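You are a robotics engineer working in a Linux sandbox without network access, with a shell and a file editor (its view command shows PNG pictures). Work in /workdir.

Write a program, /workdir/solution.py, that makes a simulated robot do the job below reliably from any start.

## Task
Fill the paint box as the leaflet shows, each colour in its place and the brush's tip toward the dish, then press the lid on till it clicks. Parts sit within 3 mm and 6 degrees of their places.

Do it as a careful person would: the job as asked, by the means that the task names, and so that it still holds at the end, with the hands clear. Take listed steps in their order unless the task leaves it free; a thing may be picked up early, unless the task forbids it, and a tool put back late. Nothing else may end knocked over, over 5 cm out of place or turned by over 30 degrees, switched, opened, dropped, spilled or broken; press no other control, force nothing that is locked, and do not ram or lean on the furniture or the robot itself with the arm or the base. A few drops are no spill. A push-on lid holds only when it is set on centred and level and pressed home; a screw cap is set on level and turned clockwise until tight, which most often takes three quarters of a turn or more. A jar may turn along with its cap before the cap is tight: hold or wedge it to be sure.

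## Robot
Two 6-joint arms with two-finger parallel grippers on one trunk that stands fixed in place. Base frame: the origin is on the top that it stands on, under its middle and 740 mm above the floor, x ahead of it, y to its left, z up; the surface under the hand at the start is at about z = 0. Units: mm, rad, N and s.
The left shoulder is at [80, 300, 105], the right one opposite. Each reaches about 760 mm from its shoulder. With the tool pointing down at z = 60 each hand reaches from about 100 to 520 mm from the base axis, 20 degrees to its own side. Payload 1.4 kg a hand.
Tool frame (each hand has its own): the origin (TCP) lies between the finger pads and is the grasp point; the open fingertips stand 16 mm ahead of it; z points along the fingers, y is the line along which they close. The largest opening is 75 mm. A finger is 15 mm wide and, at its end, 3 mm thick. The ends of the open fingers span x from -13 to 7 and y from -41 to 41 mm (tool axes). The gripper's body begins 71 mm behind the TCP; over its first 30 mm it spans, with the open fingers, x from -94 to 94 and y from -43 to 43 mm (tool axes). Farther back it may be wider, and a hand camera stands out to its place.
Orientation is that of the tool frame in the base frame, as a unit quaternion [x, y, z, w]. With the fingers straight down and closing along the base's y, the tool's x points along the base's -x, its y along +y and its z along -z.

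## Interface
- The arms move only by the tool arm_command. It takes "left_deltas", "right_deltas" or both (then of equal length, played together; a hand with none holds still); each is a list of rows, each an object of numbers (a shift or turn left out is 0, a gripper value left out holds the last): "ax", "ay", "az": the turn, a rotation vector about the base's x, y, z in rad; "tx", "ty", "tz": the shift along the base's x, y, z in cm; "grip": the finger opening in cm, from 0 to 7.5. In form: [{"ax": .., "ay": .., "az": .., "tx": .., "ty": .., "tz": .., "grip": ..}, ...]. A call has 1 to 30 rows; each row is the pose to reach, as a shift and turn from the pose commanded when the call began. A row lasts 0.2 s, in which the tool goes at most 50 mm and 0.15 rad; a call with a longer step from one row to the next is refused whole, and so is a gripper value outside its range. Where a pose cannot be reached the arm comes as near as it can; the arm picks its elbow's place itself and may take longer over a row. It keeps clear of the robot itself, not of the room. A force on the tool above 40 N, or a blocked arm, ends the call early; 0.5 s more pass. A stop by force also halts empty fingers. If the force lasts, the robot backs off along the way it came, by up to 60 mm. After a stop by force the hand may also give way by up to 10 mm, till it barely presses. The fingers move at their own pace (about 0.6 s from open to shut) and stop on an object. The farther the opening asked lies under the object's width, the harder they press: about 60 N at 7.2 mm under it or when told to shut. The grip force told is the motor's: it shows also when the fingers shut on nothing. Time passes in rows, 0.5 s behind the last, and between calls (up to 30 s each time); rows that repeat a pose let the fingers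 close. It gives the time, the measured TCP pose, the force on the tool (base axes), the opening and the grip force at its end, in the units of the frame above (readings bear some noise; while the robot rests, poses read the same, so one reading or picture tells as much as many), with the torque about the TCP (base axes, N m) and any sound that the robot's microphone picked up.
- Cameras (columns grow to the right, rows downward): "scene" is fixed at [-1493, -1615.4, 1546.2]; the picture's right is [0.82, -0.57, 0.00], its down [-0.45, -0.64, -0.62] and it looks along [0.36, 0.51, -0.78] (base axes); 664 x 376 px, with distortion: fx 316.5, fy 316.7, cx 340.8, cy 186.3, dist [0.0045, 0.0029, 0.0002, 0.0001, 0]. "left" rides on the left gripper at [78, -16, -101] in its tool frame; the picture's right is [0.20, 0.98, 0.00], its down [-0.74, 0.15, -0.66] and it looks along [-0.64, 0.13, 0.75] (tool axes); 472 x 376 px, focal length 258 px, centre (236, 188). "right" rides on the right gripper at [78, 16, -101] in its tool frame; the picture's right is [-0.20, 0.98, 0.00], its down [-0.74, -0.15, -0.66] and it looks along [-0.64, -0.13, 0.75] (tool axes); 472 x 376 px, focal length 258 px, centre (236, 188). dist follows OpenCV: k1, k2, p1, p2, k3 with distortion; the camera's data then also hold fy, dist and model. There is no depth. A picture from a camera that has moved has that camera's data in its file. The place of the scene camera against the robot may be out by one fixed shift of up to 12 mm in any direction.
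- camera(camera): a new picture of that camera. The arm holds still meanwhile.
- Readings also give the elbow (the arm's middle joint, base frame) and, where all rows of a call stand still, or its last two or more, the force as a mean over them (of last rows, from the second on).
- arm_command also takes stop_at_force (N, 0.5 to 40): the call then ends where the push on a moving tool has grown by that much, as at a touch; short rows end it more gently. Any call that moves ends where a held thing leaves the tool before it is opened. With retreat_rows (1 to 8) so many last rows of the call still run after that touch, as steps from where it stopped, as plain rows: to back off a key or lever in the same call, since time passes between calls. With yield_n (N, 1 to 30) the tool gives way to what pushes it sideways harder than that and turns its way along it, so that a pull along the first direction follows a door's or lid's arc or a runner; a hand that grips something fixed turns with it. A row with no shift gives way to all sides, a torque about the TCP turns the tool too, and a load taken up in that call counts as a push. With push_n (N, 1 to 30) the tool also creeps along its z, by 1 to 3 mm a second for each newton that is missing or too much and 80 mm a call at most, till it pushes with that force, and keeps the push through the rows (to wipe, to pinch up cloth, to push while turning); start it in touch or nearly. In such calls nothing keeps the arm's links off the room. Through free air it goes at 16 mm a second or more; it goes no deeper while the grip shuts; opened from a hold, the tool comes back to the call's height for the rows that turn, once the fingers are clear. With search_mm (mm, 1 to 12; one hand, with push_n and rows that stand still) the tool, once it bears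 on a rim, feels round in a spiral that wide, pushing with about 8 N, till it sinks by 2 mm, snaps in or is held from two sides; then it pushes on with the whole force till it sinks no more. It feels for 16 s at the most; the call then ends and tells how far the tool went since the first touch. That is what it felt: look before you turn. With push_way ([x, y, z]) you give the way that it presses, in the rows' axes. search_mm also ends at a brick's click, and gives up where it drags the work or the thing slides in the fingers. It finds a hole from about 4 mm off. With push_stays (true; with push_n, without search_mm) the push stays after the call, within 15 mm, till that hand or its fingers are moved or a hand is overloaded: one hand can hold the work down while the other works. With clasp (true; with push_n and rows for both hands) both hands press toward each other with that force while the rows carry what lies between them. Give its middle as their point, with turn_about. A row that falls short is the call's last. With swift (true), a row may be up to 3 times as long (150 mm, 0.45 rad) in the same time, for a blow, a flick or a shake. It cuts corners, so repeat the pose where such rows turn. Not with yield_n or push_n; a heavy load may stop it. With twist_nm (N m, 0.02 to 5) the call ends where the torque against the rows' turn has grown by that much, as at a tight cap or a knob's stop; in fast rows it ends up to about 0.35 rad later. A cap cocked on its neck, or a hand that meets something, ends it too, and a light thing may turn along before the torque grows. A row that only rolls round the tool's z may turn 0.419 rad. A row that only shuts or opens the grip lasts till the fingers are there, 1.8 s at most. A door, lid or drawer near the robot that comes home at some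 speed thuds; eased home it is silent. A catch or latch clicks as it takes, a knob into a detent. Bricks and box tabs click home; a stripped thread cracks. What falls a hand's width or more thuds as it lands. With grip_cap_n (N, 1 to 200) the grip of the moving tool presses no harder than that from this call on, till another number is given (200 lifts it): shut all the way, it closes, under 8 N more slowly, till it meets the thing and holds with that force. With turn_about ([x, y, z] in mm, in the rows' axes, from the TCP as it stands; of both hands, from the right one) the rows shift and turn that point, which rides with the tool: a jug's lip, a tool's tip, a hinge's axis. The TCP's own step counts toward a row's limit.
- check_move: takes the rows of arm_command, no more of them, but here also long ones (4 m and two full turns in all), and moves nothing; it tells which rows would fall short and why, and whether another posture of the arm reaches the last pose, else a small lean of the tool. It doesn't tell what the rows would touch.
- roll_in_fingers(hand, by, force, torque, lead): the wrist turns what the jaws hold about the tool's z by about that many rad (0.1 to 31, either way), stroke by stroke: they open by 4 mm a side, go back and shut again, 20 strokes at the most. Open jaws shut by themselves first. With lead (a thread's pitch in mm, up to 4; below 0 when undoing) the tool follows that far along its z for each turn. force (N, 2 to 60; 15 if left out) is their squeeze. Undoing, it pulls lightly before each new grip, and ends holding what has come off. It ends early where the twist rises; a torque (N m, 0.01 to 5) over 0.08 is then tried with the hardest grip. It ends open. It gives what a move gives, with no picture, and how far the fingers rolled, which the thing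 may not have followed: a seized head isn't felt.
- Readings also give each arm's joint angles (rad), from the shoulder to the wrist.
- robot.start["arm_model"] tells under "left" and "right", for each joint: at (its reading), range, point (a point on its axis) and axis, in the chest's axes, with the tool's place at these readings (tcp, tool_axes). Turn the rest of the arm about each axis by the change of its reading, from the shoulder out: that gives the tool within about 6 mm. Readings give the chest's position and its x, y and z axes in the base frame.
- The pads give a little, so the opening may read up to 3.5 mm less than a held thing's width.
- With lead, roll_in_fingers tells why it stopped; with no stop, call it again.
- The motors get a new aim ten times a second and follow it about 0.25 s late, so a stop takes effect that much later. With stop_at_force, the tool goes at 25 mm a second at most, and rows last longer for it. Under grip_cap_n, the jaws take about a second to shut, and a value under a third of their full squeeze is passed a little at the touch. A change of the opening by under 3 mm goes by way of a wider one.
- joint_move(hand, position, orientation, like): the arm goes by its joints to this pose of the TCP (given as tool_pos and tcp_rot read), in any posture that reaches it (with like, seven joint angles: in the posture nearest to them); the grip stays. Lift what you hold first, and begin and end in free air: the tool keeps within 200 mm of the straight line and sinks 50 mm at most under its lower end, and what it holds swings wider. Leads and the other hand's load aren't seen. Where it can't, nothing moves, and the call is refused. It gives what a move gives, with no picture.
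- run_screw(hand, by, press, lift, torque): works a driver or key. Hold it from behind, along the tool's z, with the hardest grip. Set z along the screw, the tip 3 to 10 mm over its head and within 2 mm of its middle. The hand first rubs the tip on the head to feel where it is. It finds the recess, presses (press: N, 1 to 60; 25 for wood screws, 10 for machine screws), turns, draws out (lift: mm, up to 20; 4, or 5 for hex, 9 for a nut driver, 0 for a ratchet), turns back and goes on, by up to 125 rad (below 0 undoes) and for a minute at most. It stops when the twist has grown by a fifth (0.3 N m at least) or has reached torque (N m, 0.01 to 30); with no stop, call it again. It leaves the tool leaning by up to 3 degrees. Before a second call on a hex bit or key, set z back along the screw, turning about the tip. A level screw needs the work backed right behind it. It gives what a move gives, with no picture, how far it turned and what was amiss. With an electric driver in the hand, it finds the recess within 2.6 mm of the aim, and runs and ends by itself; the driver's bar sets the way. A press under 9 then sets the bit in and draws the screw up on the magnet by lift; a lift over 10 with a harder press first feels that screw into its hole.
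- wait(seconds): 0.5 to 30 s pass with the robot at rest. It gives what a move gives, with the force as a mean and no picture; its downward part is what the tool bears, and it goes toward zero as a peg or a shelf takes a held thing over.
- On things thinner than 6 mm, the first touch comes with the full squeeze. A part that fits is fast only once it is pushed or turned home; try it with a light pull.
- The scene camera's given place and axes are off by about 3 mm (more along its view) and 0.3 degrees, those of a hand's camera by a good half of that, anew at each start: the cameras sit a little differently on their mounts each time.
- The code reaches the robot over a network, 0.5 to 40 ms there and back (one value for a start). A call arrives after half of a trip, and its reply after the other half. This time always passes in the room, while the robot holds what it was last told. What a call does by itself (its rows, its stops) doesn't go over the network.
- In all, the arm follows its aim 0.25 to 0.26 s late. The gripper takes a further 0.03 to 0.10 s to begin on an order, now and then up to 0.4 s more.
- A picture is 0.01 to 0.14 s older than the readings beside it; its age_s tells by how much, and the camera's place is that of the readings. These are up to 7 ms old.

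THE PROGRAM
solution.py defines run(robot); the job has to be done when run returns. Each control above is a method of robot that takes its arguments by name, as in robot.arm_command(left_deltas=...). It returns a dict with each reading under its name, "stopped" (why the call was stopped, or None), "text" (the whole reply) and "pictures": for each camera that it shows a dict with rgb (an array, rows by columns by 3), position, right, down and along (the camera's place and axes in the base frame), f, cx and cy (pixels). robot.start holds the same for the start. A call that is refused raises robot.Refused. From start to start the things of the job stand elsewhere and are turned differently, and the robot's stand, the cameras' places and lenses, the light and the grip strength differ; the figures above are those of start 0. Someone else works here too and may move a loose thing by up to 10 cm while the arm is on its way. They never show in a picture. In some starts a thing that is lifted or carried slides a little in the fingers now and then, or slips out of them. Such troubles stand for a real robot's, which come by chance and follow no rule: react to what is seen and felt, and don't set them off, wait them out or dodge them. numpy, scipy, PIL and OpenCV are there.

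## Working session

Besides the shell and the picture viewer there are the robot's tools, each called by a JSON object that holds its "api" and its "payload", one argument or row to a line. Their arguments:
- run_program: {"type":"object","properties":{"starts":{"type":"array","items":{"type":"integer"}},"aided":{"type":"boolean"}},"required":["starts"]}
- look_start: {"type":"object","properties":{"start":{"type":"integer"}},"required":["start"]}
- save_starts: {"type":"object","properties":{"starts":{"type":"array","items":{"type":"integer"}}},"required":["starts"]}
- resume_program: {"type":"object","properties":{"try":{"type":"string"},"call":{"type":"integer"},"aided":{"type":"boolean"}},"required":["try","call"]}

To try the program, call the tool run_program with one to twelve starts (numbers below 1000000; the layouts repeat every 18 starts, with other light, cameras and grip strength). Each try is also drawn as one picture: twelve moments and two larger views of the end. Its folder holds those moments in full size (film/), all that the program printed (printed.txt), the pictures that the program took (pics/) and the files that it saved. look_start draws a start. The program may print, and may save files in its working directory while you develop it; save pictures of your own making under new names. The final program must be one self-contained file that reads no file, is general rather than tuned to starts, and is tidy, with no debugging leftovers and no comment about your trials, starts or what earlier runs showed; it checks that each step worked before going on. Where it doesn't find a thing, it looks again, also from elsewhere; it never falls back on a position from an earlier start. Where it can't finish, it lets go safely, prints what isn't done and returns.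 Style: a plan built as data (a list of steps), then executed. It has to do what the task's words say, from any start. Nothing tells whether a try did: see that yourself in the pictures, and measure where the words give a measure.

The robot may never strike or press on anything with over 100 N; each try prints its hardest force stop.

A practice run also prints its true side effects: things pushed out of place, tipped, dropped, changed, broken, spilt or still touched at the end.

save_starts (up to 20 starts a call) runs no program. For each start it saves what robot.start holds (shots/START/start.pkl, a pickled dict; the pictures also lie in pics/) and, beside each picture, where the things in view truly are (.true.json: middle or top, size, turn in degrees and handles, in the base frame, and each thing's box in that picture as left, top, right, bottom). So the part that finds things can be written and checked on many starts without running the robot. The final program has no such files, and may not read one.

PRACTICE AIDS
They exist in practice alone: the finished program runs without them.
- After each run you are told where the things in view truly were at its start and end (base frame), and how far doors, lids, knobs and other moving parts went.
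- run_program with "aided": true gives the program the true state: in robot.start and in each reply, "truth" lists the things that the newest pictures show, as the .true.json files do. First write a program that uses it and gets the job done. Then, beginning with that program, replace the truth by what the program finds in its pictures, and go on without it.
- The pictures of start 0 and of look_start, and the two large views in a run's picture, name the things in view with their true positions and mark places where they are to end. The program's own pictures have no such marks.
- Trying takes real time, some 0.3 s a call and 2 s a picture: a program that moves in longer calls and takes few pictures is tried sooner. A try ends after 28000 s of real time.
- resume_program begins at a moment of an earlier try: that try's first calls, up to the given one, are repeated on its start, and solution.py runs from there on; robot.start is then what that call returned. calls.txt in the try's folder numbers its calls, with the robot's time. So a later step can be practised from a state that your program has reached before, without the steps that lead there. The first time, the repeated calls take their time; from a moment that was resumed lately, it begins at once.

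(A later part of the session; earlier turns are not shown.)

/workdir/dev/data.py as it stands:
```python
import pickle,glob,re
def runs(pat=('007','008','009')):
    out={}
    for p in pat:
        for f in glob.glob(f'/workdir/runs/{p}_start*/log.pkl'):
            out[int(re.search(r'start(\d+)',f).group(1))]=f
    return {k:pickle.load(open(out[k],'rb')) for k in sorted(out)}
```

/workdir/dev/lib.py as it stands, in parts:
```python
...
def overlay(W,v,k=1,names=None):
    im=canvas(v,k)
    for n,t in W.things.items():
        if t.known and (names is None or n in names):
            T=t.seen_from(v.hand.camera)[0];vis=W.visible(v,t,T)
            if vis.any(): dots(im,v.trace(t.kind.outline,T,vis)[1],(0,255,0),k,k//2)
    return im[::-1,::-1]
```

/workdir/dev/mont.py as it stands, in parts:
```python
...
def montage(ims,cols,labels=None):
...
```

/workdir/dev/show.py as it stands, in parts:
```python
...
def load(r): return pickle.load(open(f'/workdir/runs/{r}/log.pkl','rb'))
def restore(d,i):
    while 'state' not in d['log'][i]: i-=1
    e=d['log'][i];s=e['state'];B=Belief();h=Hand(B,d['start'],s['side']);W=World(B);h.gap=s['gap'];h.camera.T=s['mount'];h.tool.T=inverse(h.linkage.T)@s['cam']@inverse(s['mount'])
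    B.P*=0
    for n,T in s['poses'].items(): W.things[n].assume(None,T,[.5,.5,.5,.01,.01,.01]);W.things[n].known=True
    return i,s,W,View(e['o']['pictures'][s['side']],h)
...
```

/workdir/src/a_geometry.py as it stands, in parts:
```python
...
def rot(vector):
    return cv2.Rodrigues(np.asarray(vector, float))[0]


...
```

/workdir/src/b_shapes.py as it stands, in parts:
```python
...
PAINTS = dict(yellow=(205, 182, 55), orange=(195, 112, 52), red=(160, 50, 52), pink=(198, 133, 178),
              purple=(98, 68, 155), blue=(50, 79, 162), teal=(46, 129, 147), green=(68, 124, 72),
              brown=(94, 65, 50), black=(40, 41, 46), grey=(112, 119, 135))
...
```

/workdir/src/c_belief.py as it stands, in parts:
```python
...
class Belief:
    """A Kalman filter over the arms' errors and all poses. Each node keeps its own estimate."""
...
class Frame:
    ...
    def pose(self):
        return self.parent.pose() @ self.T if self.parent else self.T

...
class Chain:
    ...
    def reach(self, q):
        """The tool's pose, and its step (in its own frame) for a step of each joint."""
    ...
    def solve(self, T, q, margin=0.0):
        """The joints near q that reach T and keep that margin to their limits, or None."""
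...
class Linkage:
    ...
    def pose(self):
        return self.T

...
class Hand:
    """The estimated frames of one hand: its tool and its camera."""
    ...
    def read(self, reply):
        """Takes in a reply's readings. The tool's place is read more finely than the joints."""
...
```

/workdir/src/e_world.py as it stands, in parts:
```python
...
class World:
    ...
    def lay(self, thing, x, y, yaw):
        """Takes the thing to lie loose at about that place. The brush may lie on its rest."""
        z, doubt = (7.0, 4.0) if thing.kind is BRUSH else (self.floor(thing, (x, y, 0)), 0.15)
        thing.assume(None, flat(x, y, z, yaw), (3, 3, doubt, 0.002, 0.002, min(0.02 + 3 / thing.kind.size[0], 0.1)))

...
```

```bash
cd /workdir && cat src/h_job.py; echo ------; cat /tmp/x.py; echo ------; cat dev/rec.py; echo -----; cat dev/lib.py; echo -----; cat dev/show.py; echo ----; cat dev/build.py dev/ed.py
```

```text
# ---------------------------------------------------------------- the skills

PARK = np.array([-0.6, -0.3, 2.0, 1.4, 1.57, 0.0])
# Postures from which a hand camera looks down on the table.
LOOKOUTS = [(turn, -0.1, 1.9, 1.25, 0.7, 1.8) for turn in (-1.3, -0.85, -0.4, 0.05, 0.5)] \
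    + [(turn, -0.5, 2.1, 1.45, 0.7, 1.3) for turn in (0.0, -0.8)] \
    + [(turn, -0.1, 1.9, 1.3, 2.44, -1.5) for turn in (0.6, -0.1)]


class Worker:
    def __init__(self, robot):
        belief = Belief()
        self.robot, self.world = robot, World(belief)
        self.arms = [Arm(robot, belief, side) for side in ("left", "right")]
        self.planner = Planner(self.world, self.arms)
        self.things = self.world.things

    def snap(self, arm):
        return View(self.robot.camera(camera=arm.side)["pictures"][arm.side], arm)

    def travel(self, arm, goal, opening=None):
        """Takes the arm to a posture in free air, with the other arm out of the way."""
        for other in self.arms:
            if other is not arm and abs(other.q - PARK).max() > 0.15:
                other.move(self.planner.way(other, PARK), rest=0)
        arm.move(self.planner.way(arm, np.array(goal)), opening)

    def survey(self):
        for arm in self.arms:
            self.world.sight_fingers(View(self.robot.start["pictures"][arm.side], arm))
        views = []
        for arm in self.arms[::-1]:
            for lookout in LOOKOUTS:
                self.travel(arm, lookout, 0 if arm.gap > 5 else None)
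                views.append(self.snap(arm))
            self.world.sight_fingers(views[-len(LOOKOUTS)])
        now = [(arm.q, arm.linkage.play) for arm in self.arms]
        self.world.calibrate(views)
        for thing in self.things.values():
            if thing.kind is not REST:
                self.world.discover(thing, views)
        for arm, joints in zip(self.arms, now):
            arm.place(*joints)
        brush, rest = self.things["brush"], self.things["rest"]
        rest.T, rest.known = flat(*carry(brush.T, -22 * X)[:2], 0, yaw_of(brush.T)), brush.known

    def look(self, arm, *needed):
        """Takes a picture and corrects the belief by all that it shows. True if the needed things are where believed."""
        view = self.snap(arm)
        seen = {thing: self.world.follow(view, thing) for thing in self.world.others()}
        self.seen = seen
        return all(seen[thing] for thing in needed)

    def pick(self, thing, carriage):
        arm, grasp = carriage.arm, carriage.grasp
        self.travel(arm, self.planner.hover(arm, thing.pose() @ grasp.T), carriage.opening)
        if not self.look(arm, thing):
            raise Setback(f"the {thing.name} is not where it was")
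        arm.glide(raised(thing.pose() @ grasp.T, thing.kind.size[2] + 2))
        if not self.look(arm, thing):
            raise Setback(f"the {thing.name} is not where it was")
        arm.glide(raised(thing.pose() @ grasp.T, 0.5), pace=6)
        arm.trim(TIP, thing.pose() @ grasp.T @ TIP, across=0.8, height=0.7)
        self.look(arm)
        arm.grip(grasp.width - 6)
        if not -4.5 < arm.gap - grasp.width < 1.5:
            raise Setback(f"the {thing.name} is not between the fingers")
        self.take_over(arm, thing, grasp)
        arm.glide(raised(arm.tool.pose(), 22), pace=8)
        if not self.look(arm, thing):
            raise Setback(f"the {thing.name} did not come along")
        arm.move([self.planner.hover(arm, arm.tool.pose(), HOVER - 15)], rest=0)

    @staticmethod
    def take_over(arm, thing, grasp):
        """The shut fingers centre the thing and turn its sides flat to them."""
        thing.attach(arm.tool)
        squared = np.array([0, 1, 0, 1, 0, 1] if abs(grasp.T[1, 1]) > 0.7 else [1, 0, 0, 0, 1, 1])
        thing.T = nudged(inverse(grasp.T), offset(inverse(grasp.T), thing.T) * (1 - squared))
        thing.loosen((0.5, 0.5, 0.2, 0.01, 0.01, 0.01), keep=1 - squared)
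        arm.load = thing
------
def body(robot):
    w=Worker(robot);spy(w);w.survey();T=w.things;note('missing',[n for n in T if not T[n].known])
    order=['yellow','orange','red','pink','purple','blue','teal','green','brown','black']
    steps=[('rail','box',pose((-17.55,7.5,6.8)))]+[(p,'rail',pose((x,0,4))) for p,x in zip(order,SLOTS)]+[('dish','box',pose((98.85,0,6.8))),('brush','box',pose((-30,-15.2,6.8)))]
    for n,h,seat in steps:
        t,H=T[n],T[h]
        if not t.known: continue
        seats=[seat@flat(0,0,0,a) for a in np.arange(0,6,t.kind.period)]
        c=w.planner.direct(t,[H.pose()@s for s in seats],6)
        if not c: note(n,'no direct');continue
        seat=inverse(H.pose())@c.target;a=c.arm
        note('=====',n,a.side,round(c.cost,1),'grasp cost',c.grasp.cost,'cam side',(seat@c.grasp.T)[0,0].round(1))
        try:
            w.pick(t,c);note('gap',a.gap,a.reply[a.side+'_finger_force'],'inhand',six(offset(inverse(c.grasp.T),t.T)))
            goal=lambda:H.pose()@seat
            rel=lambda:six(offset(goal(),t.pose()))
            w.travel(a,w.planner.hover(a,goal()@inverse(t.T)))
            if not w.look(a,t,H): raise Setback('hover')
            a.glide(raised(goal()@inverse(t.T),16));w.look(a,t,H)
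            a.glide(raised(goal()@inverse(t.T),8),pace=5)
            turn=.3/t.kind.size[0]
            for k in range(3):
                for i in range(3):
                    a.trim(t.T,raised(goal(),4),2.2,.22,.8,turn);r0=rel();ok=w.look(a,t,H);ch,st=a.aim(t.T,raised(goal(),4));e=st[:,3:]@ch[3:]
                    if norm(e[:2])<.35 and abs(e[5])<1.5*turn: break
                note('aimed',i,ok,rel(),'look moved',(rel()-r0)[:3])
                a.lower(rel()[2]+3);r0=rel();a.tool.loosen([.2,.2,.1,.001,.001,.002]);T['box'].loosen([.3,.3,0,0,0,.002]);t.loosen([.1,.1,.1,.005,.005,.005])
                ok=w.look(a,t,H);note('  down',ok,r0[:3],rel(),a.reply[a.side+'_wrist_force'],trel(n,'box'))
                if rel()[2]<2: break
                if k<2: a.lower(-3)
            a.grip(a.gap+9);a.load=None;t.assume(H,seat,[1,1,1,.02,.02,.02]);T['box'].loosen([1,1,0,0,0,.01])
            a.glide(raised(a.tool.pose(),25),pace=8);ok=w.look(a,t,H);note('  released',ok,rel(),trel(n,'box'))
        except Setback as e:
            note('SETBACK',e);a.grip(min(75,a.gap+12));a.load=None;t.known=False
        a.move([w.planner.hover(a,a.tool.pose(),65-a.tool.pose()[2,3]+15)])
run=recorded(body)
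------
# ---- dev recorder
import pickle, time, traceback
LOG = []
TRUTH = {}
TRUE = {'leaflet':'paint box leaflet','lid':'paint box lid','box':'paint box','rail':'pan rail','brush':'paint brush','dish':'mixing dish',**{p:p+' paint pan' for p in PAINTS}}
np.set_printoptions(precision=2, suppress=True, linewidth=200)
NOTES = open('notes.txt', 'w')
def note(*a):
    print(len(LOG), *[np.round(x, 2) if isinstance(x, float) else x for x in a], file=NOTES, flush=True)
def tpose(n):
    t = TRUTH[TRUE[n]]; return flat(*t['centre'][:2], t['foot_top_z'][0], np.radians(t['yaw']))
def trel(n, m):
    if TRUE[n] not in TRUTH or TRUE[m] not in TRUTH: return None
    T = inverse(tpose(m)) @ tpose(n); t = TRUTH[TRUE[n]]
    return np.r_[T[:3, 3], np.degrees(wrap(yaw_of(T), np.pi)), t['tilt'], t['foot_top_z'][1]].round(1)
class Rec:
    def __init__(s, r):
        s.r = r; s.start = r.start; s.Refused = r.Refused
    def __getattr__(s, name):
        def f(**kw):
            o = getattr(s.r, name)(**kw)
            for t in o.get('truth') or []: TRUTH[t['name']] = t
            LOG.append(dict(name=name, kw=kw, o=o))
            if name == 'arm_command':
                ex = [l for l in o['text'].split('\n') if not l.startswith(('left_', 'right_', 'chest', 'clock', 'left joints', 'right joints'))]
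                if ex or o['stopped']: note('REPLY', o['stopped'], ex)
            return o
        return f
def recorded(body):
    def run(robot):
        t0 = time.process_time()
        try: body(Rec(robot))
        except Exception: traceback.print_exc(); note(traceback.format_exc())
        print('calls', len(LOG), 'pics', sum(l['name'] == 'camera' for l in LOG), 'cpu', round(time.process_time() - t0))
        pickle.dump(dict(log=LOG, start=robot.start), open('log.pkl', 'wb'))
    return run
def spy(w):
    look = w.look
    def f(arm, *a, **k):
        try: return look(arm, *a, **k)
        finally:
            e = [l for l in LOG if l['name'] == 'camera'][-1]
            e['state'] = dict(side=arm.side, gap=arm.gap, mount=arm.camera.T, cam=arm.camera.pose(), need=[t.name for t in a], seen={t.name: s for t, s in w.seen.items()}, poses={t.name: t.pose() for t in w.world.others()})
    w.look = f
def six(v): return np.r_[v[:3], np.degrees(v[3:])]
-----
import os;os.environ['OMP_NUM_THREADS']='1';os.environ['OPENBLAS_NUM_THREADS']='1'
import sys,time;sys.path.insert(0,'/workdir/dev')
import build
_s=build.source();_f=f'/tmp/sol_{os.getpid()}.py';open(_f,'w').write(_s);exec(compile(_s,_f,'exec'))
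from data import *
from mont import montage,plot
cv2.setNumThreads(1)
np.set_printoptions(precision=2,suppress=True,linewidth=180)
TRUE={'leaflet':'paint box leaflet','lid':'paint box lid','box':'paint box','rail':'pan rail','one tray':'paint pan tray','other tray':'paint pan trayR','brush':'paint brush','dish':'mixing dish',**{p:p+' paint pan' for p in PAINTS}}
def tpose(t): return flat(*t['centre'][:2],t['foot_top_z'][0],np.radians(t['yaw']))
def tname(t): return t['name']+('R' if 'tray' in t['name'] and t['centre'][1]<150 else '')
def replay(d,tags=None):
    """belief, world, hands, start views, generator of (entry, view)"""
    B=Belief();H={s:Hand(B,d['start'],s) for s in('left','right')};W=World(B)
    S=[View(d['start']['pictures'][s],H[s]) for s in H]
    def gen():
        n=0
        for e in d['log']:
            for m in d['mov'][n:e['nmov']]: H[m['side']].read(m['read'])
            n=e['nmov']
            if tags is None or e['tag'] in tags: yield e,View(e['pic'],H[e['side']])
    return B,W,H,S,gen()
def canvas(v,k=2,g=.7):
    return cv2.resize((255*(v.rgb[...,::-1]/255)**g).astype(np.uint8),None,fx=k,fy=k,interpolation=cv2.INTER_CUBIC)
def dots(im,px,c,k=2,r=1):
    for p in px: cv2.circle(im,tuple(((p+.5)*k-.5).round().astype(int).tolist()),r,c,-1)
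def pmap(f,xs):
    import multiprocessing as mp
    with mp.get_context('fork').Pool(2) as p: return p.map(f,xs,1)
def overlay(W,v,k=1,names=None):
    im=canvas(v,k)
    for n,t in W.things.items():
        if t.known and (names is None or n in names):
            T=t.seen_from(v.hand.camera)[0];vis=W.visible(v,t,T)
            if vis.any(): dots(im,v.trace(t.kind.outline,T,vis)[1],(0,255,0),k,k//2)
    return im[::-1,::-1]
-----
# show.py run idx... : crops of logged pictures (nearest at or before idx) with believed outlines; env K scale, FULL=1
import sys;sys.path.insert(0,'/workdir/dev')
from lib import *
def load(r): return pickle.load(open(f'/workdir/runs/{r}/log.pkl','rb'))
def restore(d,i):
    while 'state' not in d['log'][i]: i-=1
    e=d['log'][i];s=e['state'];B=Belief();h=Hand(B,d['start'],s['side']);W=World(B);h.gap=s['gap'];h.camera.T=s['mount'];h.tool.T=inverse(h.linkage.T)@s['cam']@inverse(s['mount'])
    B.P*=0
    for n,T in s['poses'].items(): W.things[n].assume(None,T,[.5,.5,.5,.01,.01,.01]);W.things[n].known=True
    return i,s,W,View(e['o']['pictures'][s['side']],h)
if __name__=='__main__':
    ims=[];lab=[];full=os.environ.get('FULL');k=int(os.environ.get('K',1 if full else 3))
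    for a in sys.argv[1:]:
        if '_' in a: d=load(a);continue
        i,s,W,v=restore(d,min(int(a),len(d['log']))-1);im=overlay(W,v,k,None if not os.environ.get('RAW') else [])
        ims.append(im if full else im[130*k:300*k,155*k:317*k]);lab.append(f"{i+1} "+' '.join(f"{n}:{s['seen'].get(n)}" for n in s['need']))
        for n in s['need']:
            t=W.things[n];f=W.match(v,t) if t.known else None
            if not s['seen'].get(n): print(i+1,n,s['seen'].get(n),f and (round(f.share,2),round(f.extent,2),W.paint_of(v,f.T),offset(t.seen_from(v.hand.camera)[0],f.T)))
    cv2.imwrite('/tmp/a.png',montage(ims,min(len(ims),1950//ims[0].shape[1]),lab))
----
import glob,sys
def source():
    return '\n\n\n'.join(open(f).read().strip('\n') for f in sorted(glob.glob('/workdir/src/*.py')))+'\n'
if __name__=='__main__':
    s=source()
    for f in sys.argv[1:]: s+='\n\n'+open(f).read()
    open('/workdir/solution.py','w').write(s);compile(s,'solution.py','exec');print(s.count('\n'),'lines')
def sub(f,a,b,n=1):
    f='/workdir/src/'+f;s=open(f).read();assert s.count(a)>=1,(f,'missing',a[:60]);assert n!=1 or s.count(a)==1,(f,'many',a[:60]);open(f,'w').write(s.replace(a,b))
def cut(f,a,z,b):
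    """replace from the start of a up to (not including) z; z=None: to the end"""
    f='/workdir/src/'+f;s=open(f).read();assert s.count(a)==1,(f,s.count(a),a[:60]);i=s.index(a);j=len(s) if z is None else s.index(z,i+1);open(f,'w').write(s[:i]+b+s[j:])
def app(f,b): open('/workdir/src/'+f,'a').write(b)
```

```bash
cd /workdir; sed -i 's/if t.known and (names is None or n in names):/if t.known and t.kind.outline and (names is None or n in names):/' dev/lib.py && python3 dev/show.py 012_start1 78 80 133 135 141 155 157 174 283 286 315 318
```

```text
135 orange False (np.float64(0.41), np.float64(0.44), 'orange', array([-0.23, -0.12,  1.48, -0.  ,  0.03, -0.01]))
141 red False (np.float64(0.24), np.float64(1.0), 'brown', array([-0.58, -0.54, -0.36,  0.  , -0.  ,  0.  ]))
157 pink False (np.float64(0.76), np.float64(0.44), 'black', array([-0.37,  0.  ,  1.62, -0.01, -0.05,  0.01]))
174 purple False (np.float64(0.66), np.float64(0.42), 'black', array([ 0.51, -0.  ,  1.28,  0.  ,  0.04,  0.  ]))
286 box False (np.float64(0.73), np.float64(0.32), 'grey', array([-0.82,  0.61, -0.9 ,  0.01, -0.  ,  0.  ]))
318 box False (np.float64(0.8), np.float64(0.11), 'black', array([-0.27, -0.45, -0.28,  0.01, -0.01, -0.01]))
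```

```bash
cd /workdir && cut -c1-190 runs/012_start1/notes.txt
```

```text
40 missing []
42 ===== rail left 0.0 grasp cost 0.0 cam side -1.0
53 gap 25.4 53.0 inhand [-0.35 -0.12  0.06 -0.03 -0.17  0.14]
78 aimed 2 True [-1.1  -0.65  5.77 -0.21  0.33  0.05] look moved [-0.49 -0.38  0.05]
80   down True [0.05 0.27 2.27] [-0.27 -0.02  2.68  0.33  0.31  0.04] [-0.9, 0.9, 6.0] [-16.3   7.    6.    0.    1.   18. ]
106 aimed 2 True [-0.95 -0.06  6.14 -0.54  1.33  0.13] look moved [-0.31  0.53  0.07]
108   down True [0.29 1.11 2.71] [0.26 0.47 2.78 0.11 0.84 0.02] [-0.6, 1.2, 4.6] [-16.4   6.7   6.    0.    1.   18. ]
112 aimed 0 True [-0.67 -0.43  6.25 -0.46  1.5   0.04] look moved [0.04 0.12 0.05]
114   down True [0.27 0.5  2.73] [0.5  0.42 2.81 0.14 0.95 0.04] [-2.4, 0.5, 6.8] [-16.4   6.7   6.    0.    1.   18. ]
117   released True [ 1.63  0.06  0.45 -0.36 -0.24  0.08] [-17.3   7.8   6.    0.    0.   14. ]
123 yellow no direct
125 ===== orange left 0.0 grasp cost 0.0 cam side 1.0
135 SETBACK the orange did not come along
139 ===== red left 0.0 grasp cost 0.0 cam side 1.0
141 SETBACK the red is not where it was
145 ===== pink left 0.0 grasp cost 0.0 cam side 1.0
155 gap 18.1 53.8 inhand [-0.69 -0.   -0.07  0.03 -0.03 -0.06]
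157 SETBACK hover
161 ===== purple left 0.0 grasp cost 0.0 cam side 1.0
172 gap 17.8 53.9 inhand [-1.29  0.    0.01  0.02  0.19  0.03]
174 SETBACK hover
179 ===== blue left 0.0 grasp cost 0.0 cam side 1.0
188 SETBACK the blue did not come along
192 ===== teal left 0.0 grasp cost 0.0 cam side 1.0
202 SETBACK the teal did not come along
206 ===== green left 2.2 grasp cost 0.0 cam side 1.0
216 SETBACK the green did not come along
220 ===== brown left 0.0 grasp cost 0.0 cam side 1.0
233 gap 17.9 53.9 inhand [ 0.06  0.   -0.39  0.01  0.    0.  ]
235 SETBACK hover
239 ===== black left 0.0 grasp cost 0.0 cam side 1.0
250 gap 18.1 54.2 inhand [ 0.25 -0.   -0.37  0.07 -0.49 -0.1 ]
252 SETBACK hover
256 ===== dish left 0.0 grasp cost 0.0 cam side -0.0
270 gap 29.1 52.6 inhand [ 0.05 -0.99 -0.64 -0.12  0.02  0.1 ]
281 aimed 0 True [ 0.56  0.12  5.41 -0.38  0.26  0.17] look moved [ 0.02  0.05 -0.06]
283   down True [-0.71 -0.9   0.  ] [-0.56 -1.02 -0.06 -1.14  0.96  0.15] [-1.3, 1.4, 1.8] [98.6  0.7  7.   0.   1.  19. ]
286   released False [ 0.04 -0.44  0.   -0.1   0.07  0.04] [99.6  0.6  6.   0.   0.  18. ]
289 ===== brush left 0.0 grasp cost 0.0 cam side -1.0
300 gap 8.2 23.1 inhand [-0.8  -0.03 -0.18  0.    0.83  0.04]
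313 aimed 1 True [0.59 0.77 6.21 0.46 0.11 0.  ] look moved [-0.14 -0.03 -0.06]
315   down True [-0.83 -0.62  1.62] [-0.44 -0.22  1.99 -0.36  0.96 -0.04] [-1.3, 0.6, 8.9] [-30.7 -14.9   8.    0.    5.   19. ]
318   released False [-0.93  0.85  0.1  -0.25  0.25  0.07] [-30.8 -15.9   4.    0.    2.   18. ]
```

View /tmp/a.png

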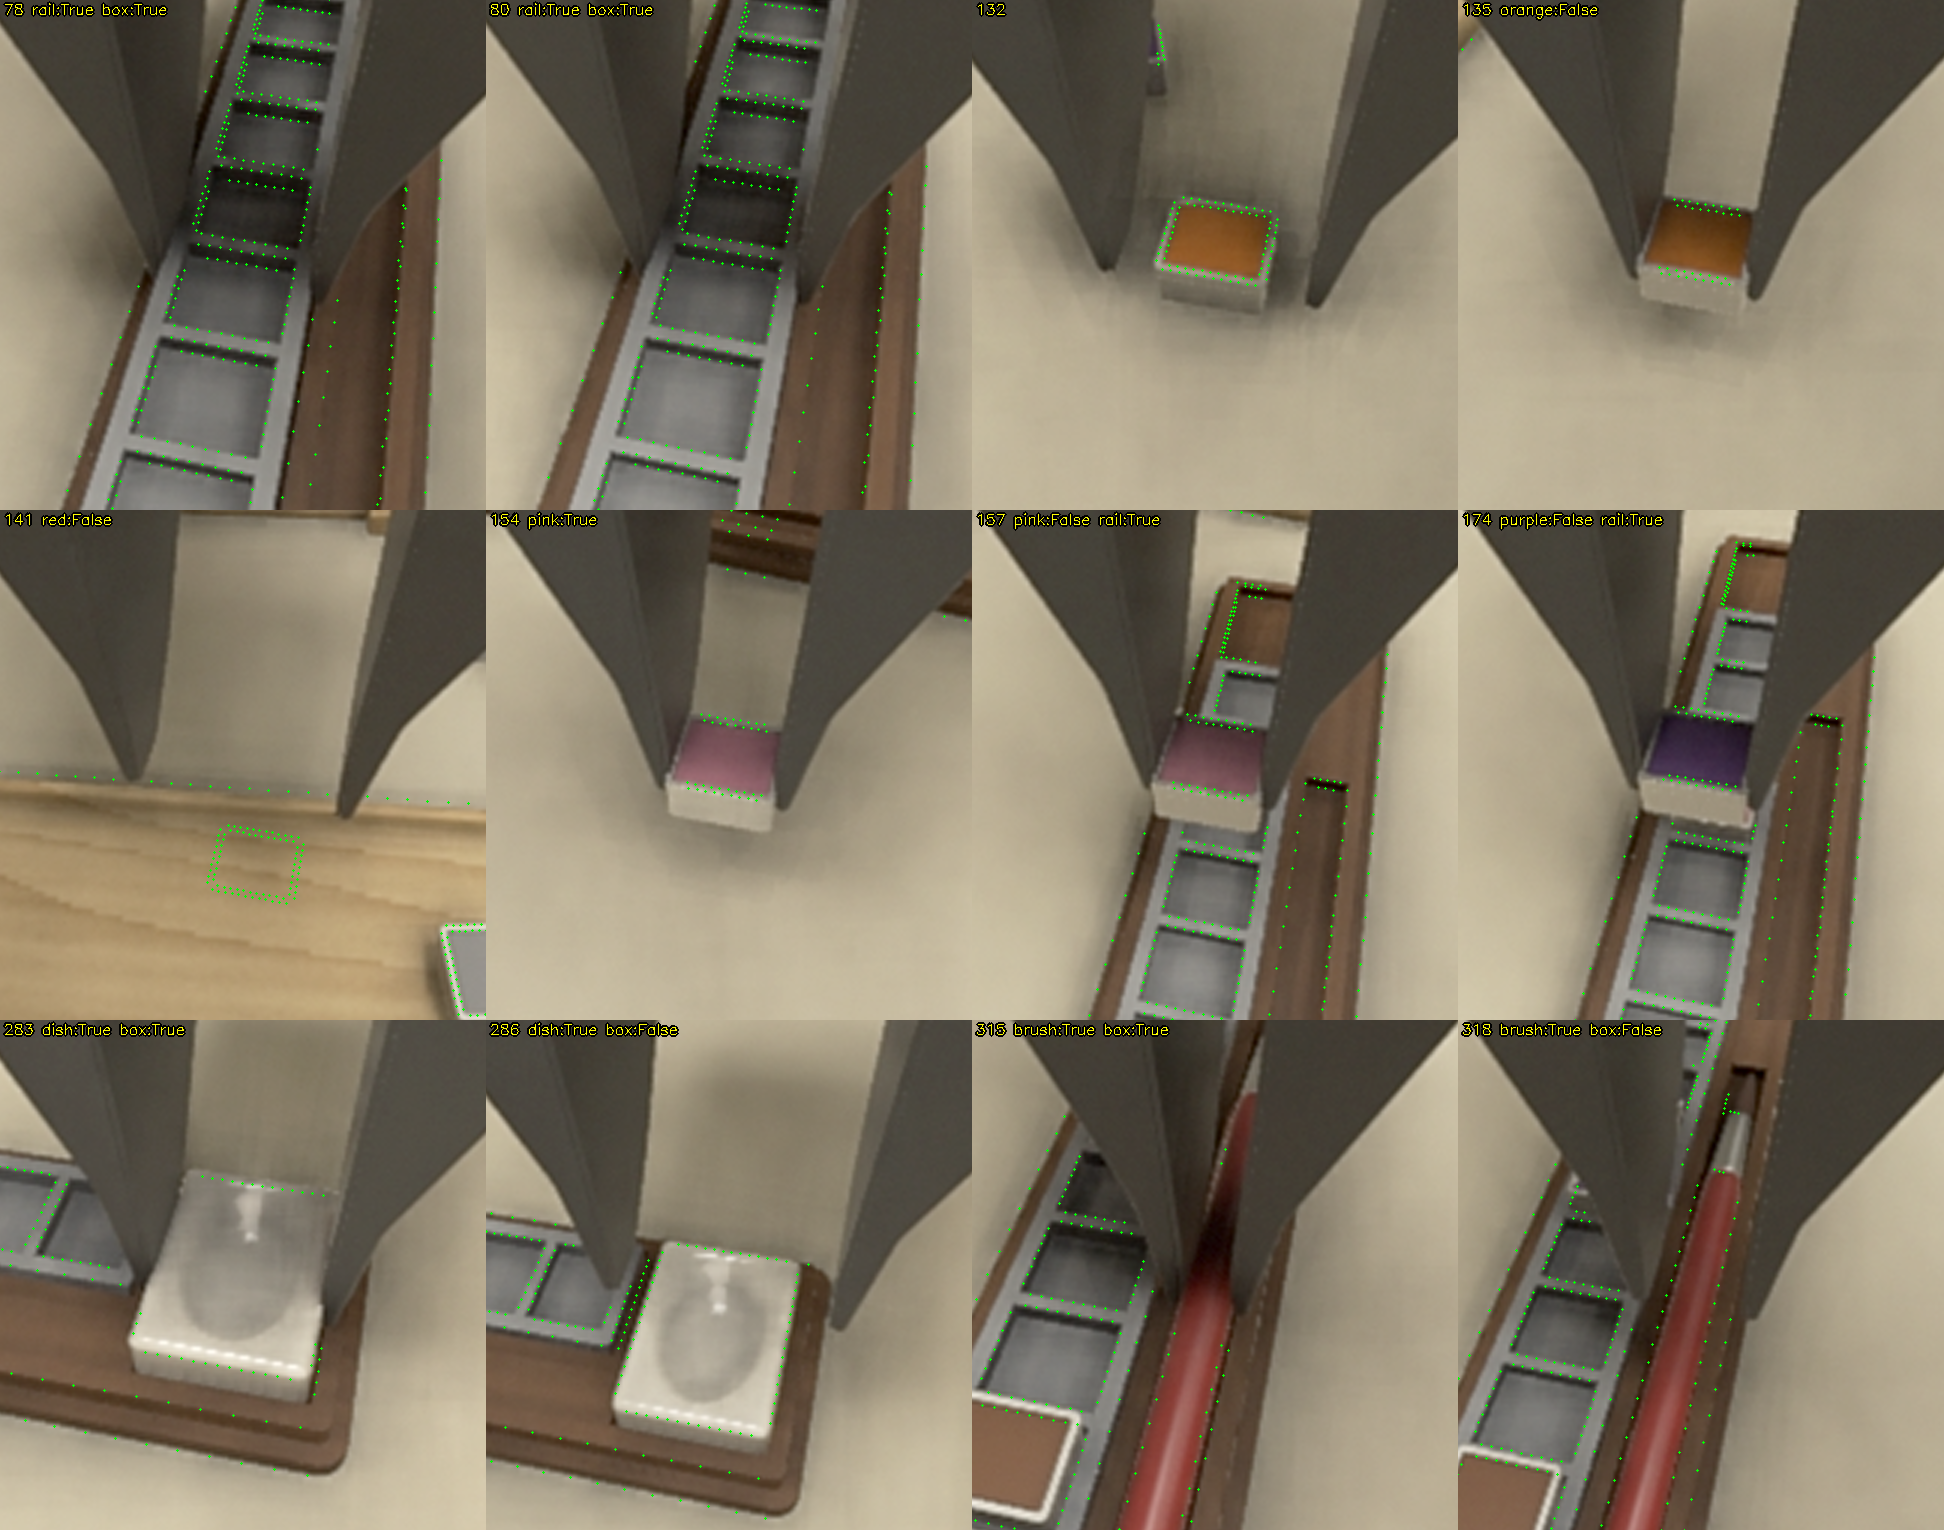

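```bash
cd /workdir && cat > /tmp/h.py <<'E'
import sys;sys.path.insert(0,'/workdir/dev')
from show import *
ims=[];lab=[]
for r in ('012_start1','012_start5','012_start15'):
    d=load(r);last={}
    for i,e in enumerate(d['log']):
        s=e.get('state')
        if s and s['need'] and s['need'][0] in PAINTS and s['gap']<20: last.setdefault(s['need'][0],[]).append(i)
    for n,ii in last.items():
        if r=='012_start1' and n not in('black','brown'): continue
        for i in ([ii[0],ii[max(len(ii)-2,min(1,len(ii)-1))]] if n in('black','brown') else [ii[max(len(ii)-2,min(1,len(ii)-1))]]):
            _,s,W,v=restore(d,i);k=4;im=overlay(W,v,k,[])
            ims.append(im[188*k:252*k,206*k:266*k]);lab.append(f"{r[9:]} {i+1} {n}")
cv2.imwrite('/tmp/a.png',montage(ims,8,lab))
E
python3 /tmp/h.py; grep -v aimed runs/012_start5/notes.txt | cut -c1-170 | grep -v "gap\|====="
```

```text
40 missing []
76   down True [0.42 0.88 2.34] [ 0.56  0.44  2.89  0.54 -0.3   0.1 ] [-1.3, 0.3, 6.3] [-17.   7.   8.   0.   1.  16.]
86   down True [0.44 0.07 2.74] [ 0.73  0.15  2.97  0.37 -0.14  0.01] [-1.2, 1.2, 4.5] [-17.   7.   8.   0.   1.  17.]
94   down True [0.19 0.26 2.92] [0.27 0.01 3.11 0.35 0.46 0.06] [-3.1, 0.8, 6.2] [-17.   8.   7.   0.   1.  18.]
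97   released True [ 0.11  0.24  2.52 -0.65  0.9   0.09] [-16.1   6.7   6.    0.    1.   18. ]
110 SETBACK the yellow did not come along
127 SETBACK the orange did not come along
154   down True [-0.7  -0.37  2.46] [-0.68 -0.23  2.55 -0.16  0.5   0.11] [-0.8, 0.5, 5.0] [29.9  6.5 17.   0.   1.  28. ]
164   down False [-1.36 -1.56 -0.96] [-1.43 -1.52 -0.94 -0.76  0.74  0.16] [-1.8, -0.3, 3.0] [28.9  5.5 13.   0.   2.  25. ]
167   released True [ 0.63 -2.41 -0.69 -1.62 -0.65  2.85] [29.9  3.5  9.   0.  20.  25. ]
180 SETBACK the pink did not come along
182 purple no direct
196 SETBACK the blue did not come along
220   down True [ 0.47  1.23 -1.62] [ 1.12  0.68 -1.41  1.48 -0.28  0.14] [-0.2, -0.1, 1.7] [-45.1   6.2  10.    1.    2.   22. ]
223   released True [-0.04  0.27 -0.11 -0.12 -0.07 -0.02] [-46.   7.   9.   0.   0.  20.]
237 SETBACK the green did not come along
270   down True [0.28 2.05 0.23] [ 0.39  2.11  0.48  1.24  0.17 -0.04] [-1.3, 0.4, 5.1] [-82.   6.  13.  -1.   2.  25.]
273   released True [-0.37  0.38  0.01 -0.23  0.01 -0.37] [-83.   6.   9.   0.  20.  25.]
286 SETBACK the black did not come along
328   down True [-0.88 -0.73  0.52] [-0.42 -0.43  0.6  -0.28  0.23 -0.05] [-1.2, 0.7, 3.8] [98.  0.  7.  0.  0. 20.]
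331   released False [-0.09 -1.12 -0.21 -0.19  0.06  0.79] [99.  0.  6.  0.  0. 18.]
387   down True [-0.51 -0.79  1.09] [-0.12 -0.39  1.52 -0.68 -0.13 -0.12] [-1.5, -0.2, 6.2] [-33. -16.   7.   0.   1.  19.]
390   released False [-0.23  0.83 -0.05 -0.17  0.14  1.12] [-32. -15.   4.   1.   2.  19.]
```

View /tmp/a.png

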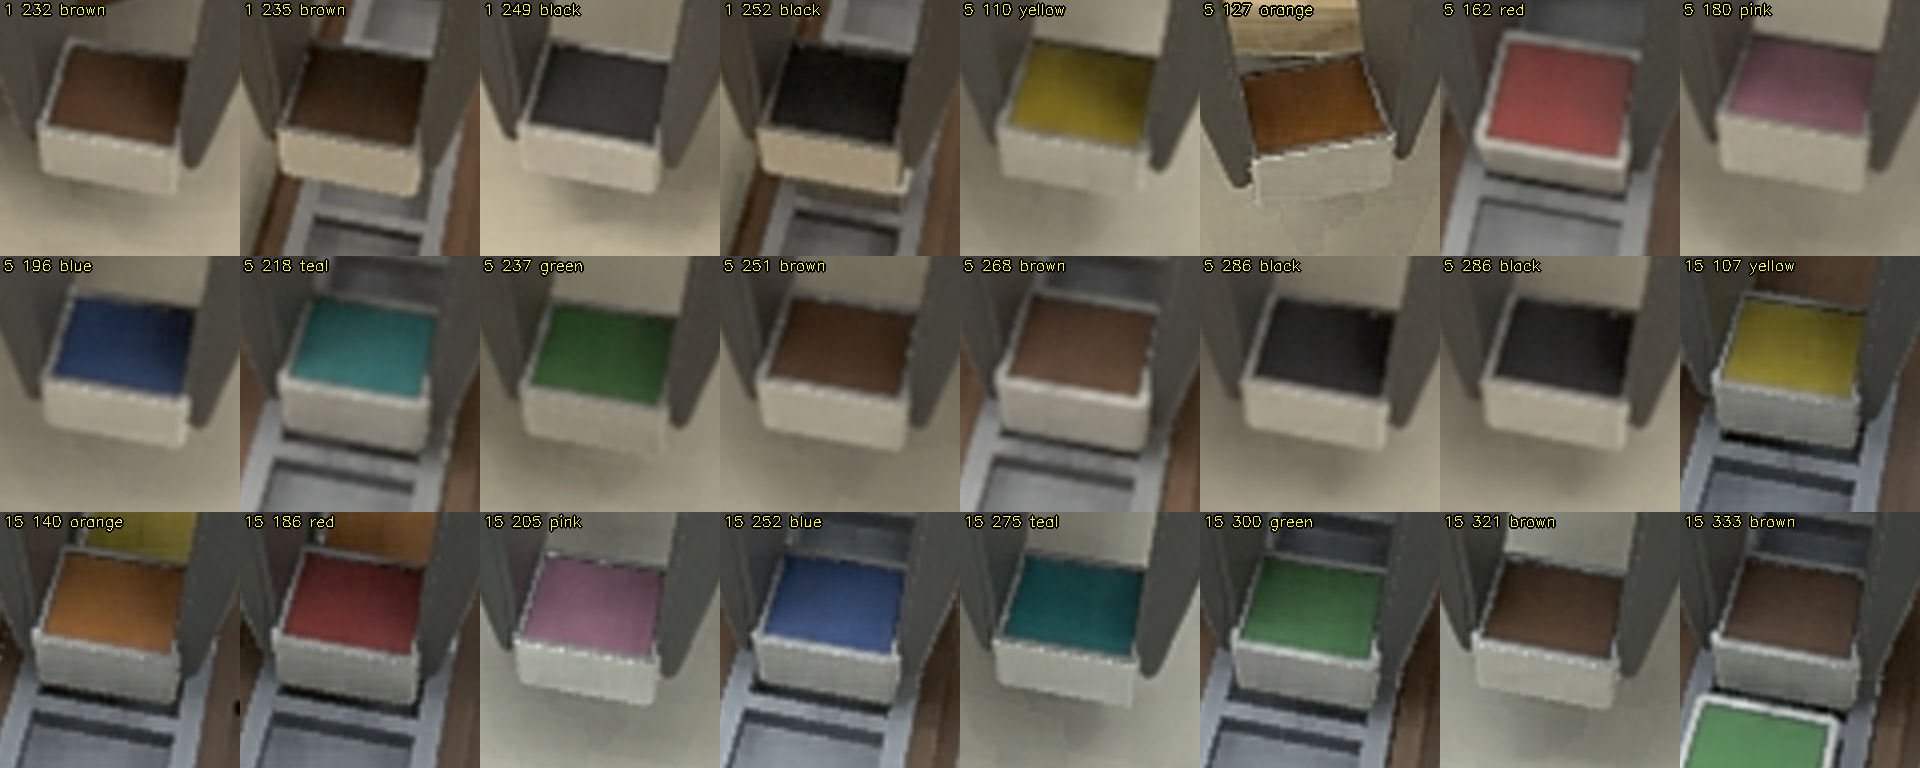

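```bash
cd /workdir && cat > /tmp/k.py <<'E'
import sys;sys.path.insert(0,'/workdir/dev')
from show import *
for r in ('012_start1','012_start15'):
    d=load(r);B=Belief();h=Hand(B,d['start'],'left');C=h.chain;cmd=C.zero;A=[];Tq=[]
    for e in d['log']:
        if e['name']=='arm_command' and 'left_deltas' in e['kw']:
            w=e['kw']['left_deltas'][-1];o=C.reach(cmd)[0];h.read(e['o']);q=h.linkage.q
            T=pose(o[:3,3]+10*np.array([w['tx'],w['ty'],w['tz']]),rot([w['ax'],w['ay'],w['az']])@o[:3,:3]);cmd=C.solve(T,q,-.1)
            U,J=C.reach(q);F=np.r_[U[:3,:3].T@e['o']['left_wrist_force']/1000,U[:3,:3].T@e['o']['left_wrist_torque']]
            if len(e['kw']['left_deltas'])<=6: A.append(cmd-q);Tq.append(-J.T@F)
    A=np.array(A);Tq=np.array(Tq)
    print(r,len(A),[(round(np.polyfit(A[:,j],Tq[:,j],1)[0],1),round(np.corrcoef(A[:,j],Tq[:,j])[0,1],2)) for j in range(6)])
    o=np.argsort(A[:,1]);print(np.array([[1e3*A[k,1].mean(),Tq[k,1].mean()] for k in np.array_split(o,14)]).T)
L=pickle.load(open('dev/lay.pkl','rb'))[1]
for n in('paint box','paint box lid','pan rail','paint brush','mixing dish'): print({k:v for k,v in L[n].items() if k not in('box',)})
print(C.low,C.high)
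E
python3 /tmp/k.py; cat dev/truthrun.py | head -40; cat dev/tsurvey.py
```

```text
012_start1 148 [(np.float64(10.4), np.float64(0.28)), (np.float64(14.0), np.float64(0.59)), (np.float64(22.7), np.float64(0.59)), (np.float64(-0.7), np.float64(-0.03)), (np.float64(2.7), np.float64(0.24)), (np.float64(3.0), np.float64(0.41))]
[[-32.15 -26.86 -22.6  -16.03 -10.04  -8.37  -2.85   5.72   6.36   7.12  10.76  16.39  21.86  33.19]
 [ -0.04  -0.26  -0.23  -0.21   0.02  -0.04  -0.08   0.12   0.17   0.17   0.35   0.24   0.35   0.93]]
012_start15 182 [(np.float64(16.1), np.float64(0.35)), (np.float64(13.9), np.float64(0.59)), (np.float64(18.9), np.float64(0.49)), (np.float64(1.9), np.float64(0.09)), (np.float64(1.8), np.float64(0.15)), (np.float64(2.3), np.float64(0.25))]
[[-30.19 -24.07 -14.06  -7.6    1.98   5.28   5.85   6.31   7.16  11.02  14.18  16.22  18.85  25.07]
 [ -0.23  -0.14  -0.22  -0.06   0.06   0.03   0.1    0.21   0.17   0.15   0.29   0.29   0.39   0.63]]
{'name': 'paint box', 'centre': [262.0, 144.0, 5.0], 'size': [242.0, 56.0, 10.0], 'yaw': -83.0, 'tilt': 0, 'foot_top_z': [0.0, 11.0]}
{'name': 'paint box lid', 'centre': [497.0, 99.0, 10.0], 'size': [242.0, 56.0, 21.0], 'yaw': -87.0, 'tilt': 0, 'foot_top_z': [0.0, 21.0]}
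{'name': 'pan rail', 'centre': [372.0, 140.0, 4.0], 'size': [193.0, 26.0, 8.0], 'yaw': -89.0, 'tilt': 0, 'foot_top_z': [0.0, 8.0]}
{'name': 'paint brush', 'centre': [472.0, 362.0, 13.0], 'size': [152.0, 9.0, 9.0], 'yaw': -89.0, 'tilt': 0, 'foot_top_z': [9.0, 18.0]}
{'name': 'mixing dish', 'centre': [426.0, 10.0, 6.0], 'size': [30.0, 40.0, 12.0], 'yaw': -25.0, 'tilt': 0, 'foot_top_z': [0.0, 12.0]}
[-2.58 -1.54  0.03 -1.54  0.03 -2.06] [3.02 2.06 3.05 1.54 3.11 2.06]
# replays logs with the things laid at their true places; collects fits
import sys;sys.path.insert(0,'/workdir/dev')
from lib import *
import lib
D=runs();LAY=pickle.load(open('/workdir/dev/lay.pkl','rb'))
def truthrun(s):
    d=D[s];B,W,H,S,G=replay(d);G=list(G)
    for v in S: W.sight_fingers(v)
    for e,v in G: v.gripper=v.gripper_mask()
    W.calibrate([v for e,v in G if e['tag']=='over'])
    cur={};out=[];W.paint_of=lambda v,T:W.cur
    def put(t):
        for n,k in TRUE.items():
            if k==tname(t) and (n not in cur or norm(cur[n]-np.array(t['centre']))>3):
                cur[n]=np.array(t['centre']);W.things[n].assume(None,tpose(t),(.3,.3,.1,.002,.002,.006));W.things[n].known=True
    for t in LAY[s%18].values(): put(t)
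    for rnd in (0,1):
      for k,(e,v) in enumerate(G):
        for t in e['truth']: put(t)
        v.hand.place(*v.joints);F={}
        for n,t in W.things.items():
            W.cur=n
            if t.known and t.kind in(BOX,LID,RAIL,PAN): W.follow(v,t)
        if not rnd: continue
        for n,t in W.things.items():
            if t.known: F[n]=(t.seen_from(v.hand.camera)[0],W.match(v,t) if n!='leaflet' else None)
        out.append(dict(k=k,tag=e['tag'],cam=v.hand.camera.pose(),mount=v.hand.camera.T,F=F,wander=offset(np.eye(4),v.hand.tool.T)))
    return out,{s:H[s].linkage.errors for s in H}
if __name__=='__main__':
    t0=time.time();R=dict(zip(D,pmap(truthrun,list(D))));print(time.time()-t0)
    pickle.dump(R,open('/workdir/dev/truthrun.pkl','wb'))
    for side in('left','right'):
        E=np.array([r[1][side] for r in R.values()]).reshape(-1,4,6)*1e3;print(side);print(np.c_[E.mean(0),E.std(0)].round(1))
    for names in(['box'],['lid'],['rail'],['brush'],['dish'],['one tray','other tray'],list(PAINTS)):
        for far in(0,1):
            L=[(f.share,*offset(T,f.T)) for r in R.values() for o in r[0] for n,(T,f) in o['F'].items() if n in names and f and (norm(T[:3,3])>260)==far]
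            L=np.array(L);print(names[0],far,len(L),np.percentile(L[:,0],[3,10,25,50,90]),np.median(L[:,1:4],0),np.percentile(abs(L[:,1:4]),80,0))
    print(np.std([o['wander'] for r in R.values() for o in r[0]],0)*[1,1,1,1e3,1e3,1e3])
import sys;sys.path.insert(0,'/workdir/dev')
from lib import *
D=runs();LAY=pickle.load(open('/workdir/dev/lay.pkl','rb'))
def one(s):
    d=D[s];t0=time.time();B,W,H,S,G=replay(d,['over']);out=[]
    for v in S: W.sight_fingers(v)
    G=list(G);V=[v for e,v in G];W.calibrate(V);T=dict(LAY[s%18]);T.update({tname(t):t for e,v in G for t in e['truth']})
    M={}
    for n,t in W.things.items(): W.discover(t,V);M[n]=W.last
    txt=str(getattr(W,'dbg','')[:2]);E=[]
    P=np.array([(t.T[:2,3],T[TRUE[n]]['centre'][:2]) for n,t in W.things.items() if t.known and t.kind is not TRAY and TRUE[n] in T])
    A=cv2.estimateAffinePartial2D(P[:,0].copy(),P[:,1].copy(),ransacReprojThreshold=12)[0];txt+=f' scale {norm(A[0,:2]):.3f}'
    for t in W.things.values(): t.T=flat(*(A@np.r_[t.T[:2,3],1]),t.T[2,3],yaw_of(t.T)+A[1,0])
    for n,t in W.things.items():
        if TRUE[n] not in T: continue
        if not t.known: txt+=f' MISS {n} {T[TRUE[n]]["centre"][:2]} {M[n]}';continue
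        k=TRUE[n] if t.kind is not TRAY else 'paint pan tray'+'R'*int(t.T[1,3]<150)
        P=tpose(T[k]);e=norm(P[:3,3]-t.T[:3,3]);a=wrap(yaw_of(P)-yaw_of(t.T),t.kind.period);E.append(e)
        m=np.sort(M[n])[::-1]
        if e>8 or abs(a)>.12: txt+=f' BAD {n} {e:.0f} {a:.2f} {m}'
        elif m[0]<.15 or n!='leaflet' and len(m)>1 and m[1]>.6*m[0]: txt+=f' weak {n} {m[:2]}'
    print(s,len(V),f'{time.time()-t0:.0f}s med {np.median(E):.1f}',txt,flush=True)
pmap(one,[int(a) for a in sys.argv[1:]] or list(D))
```

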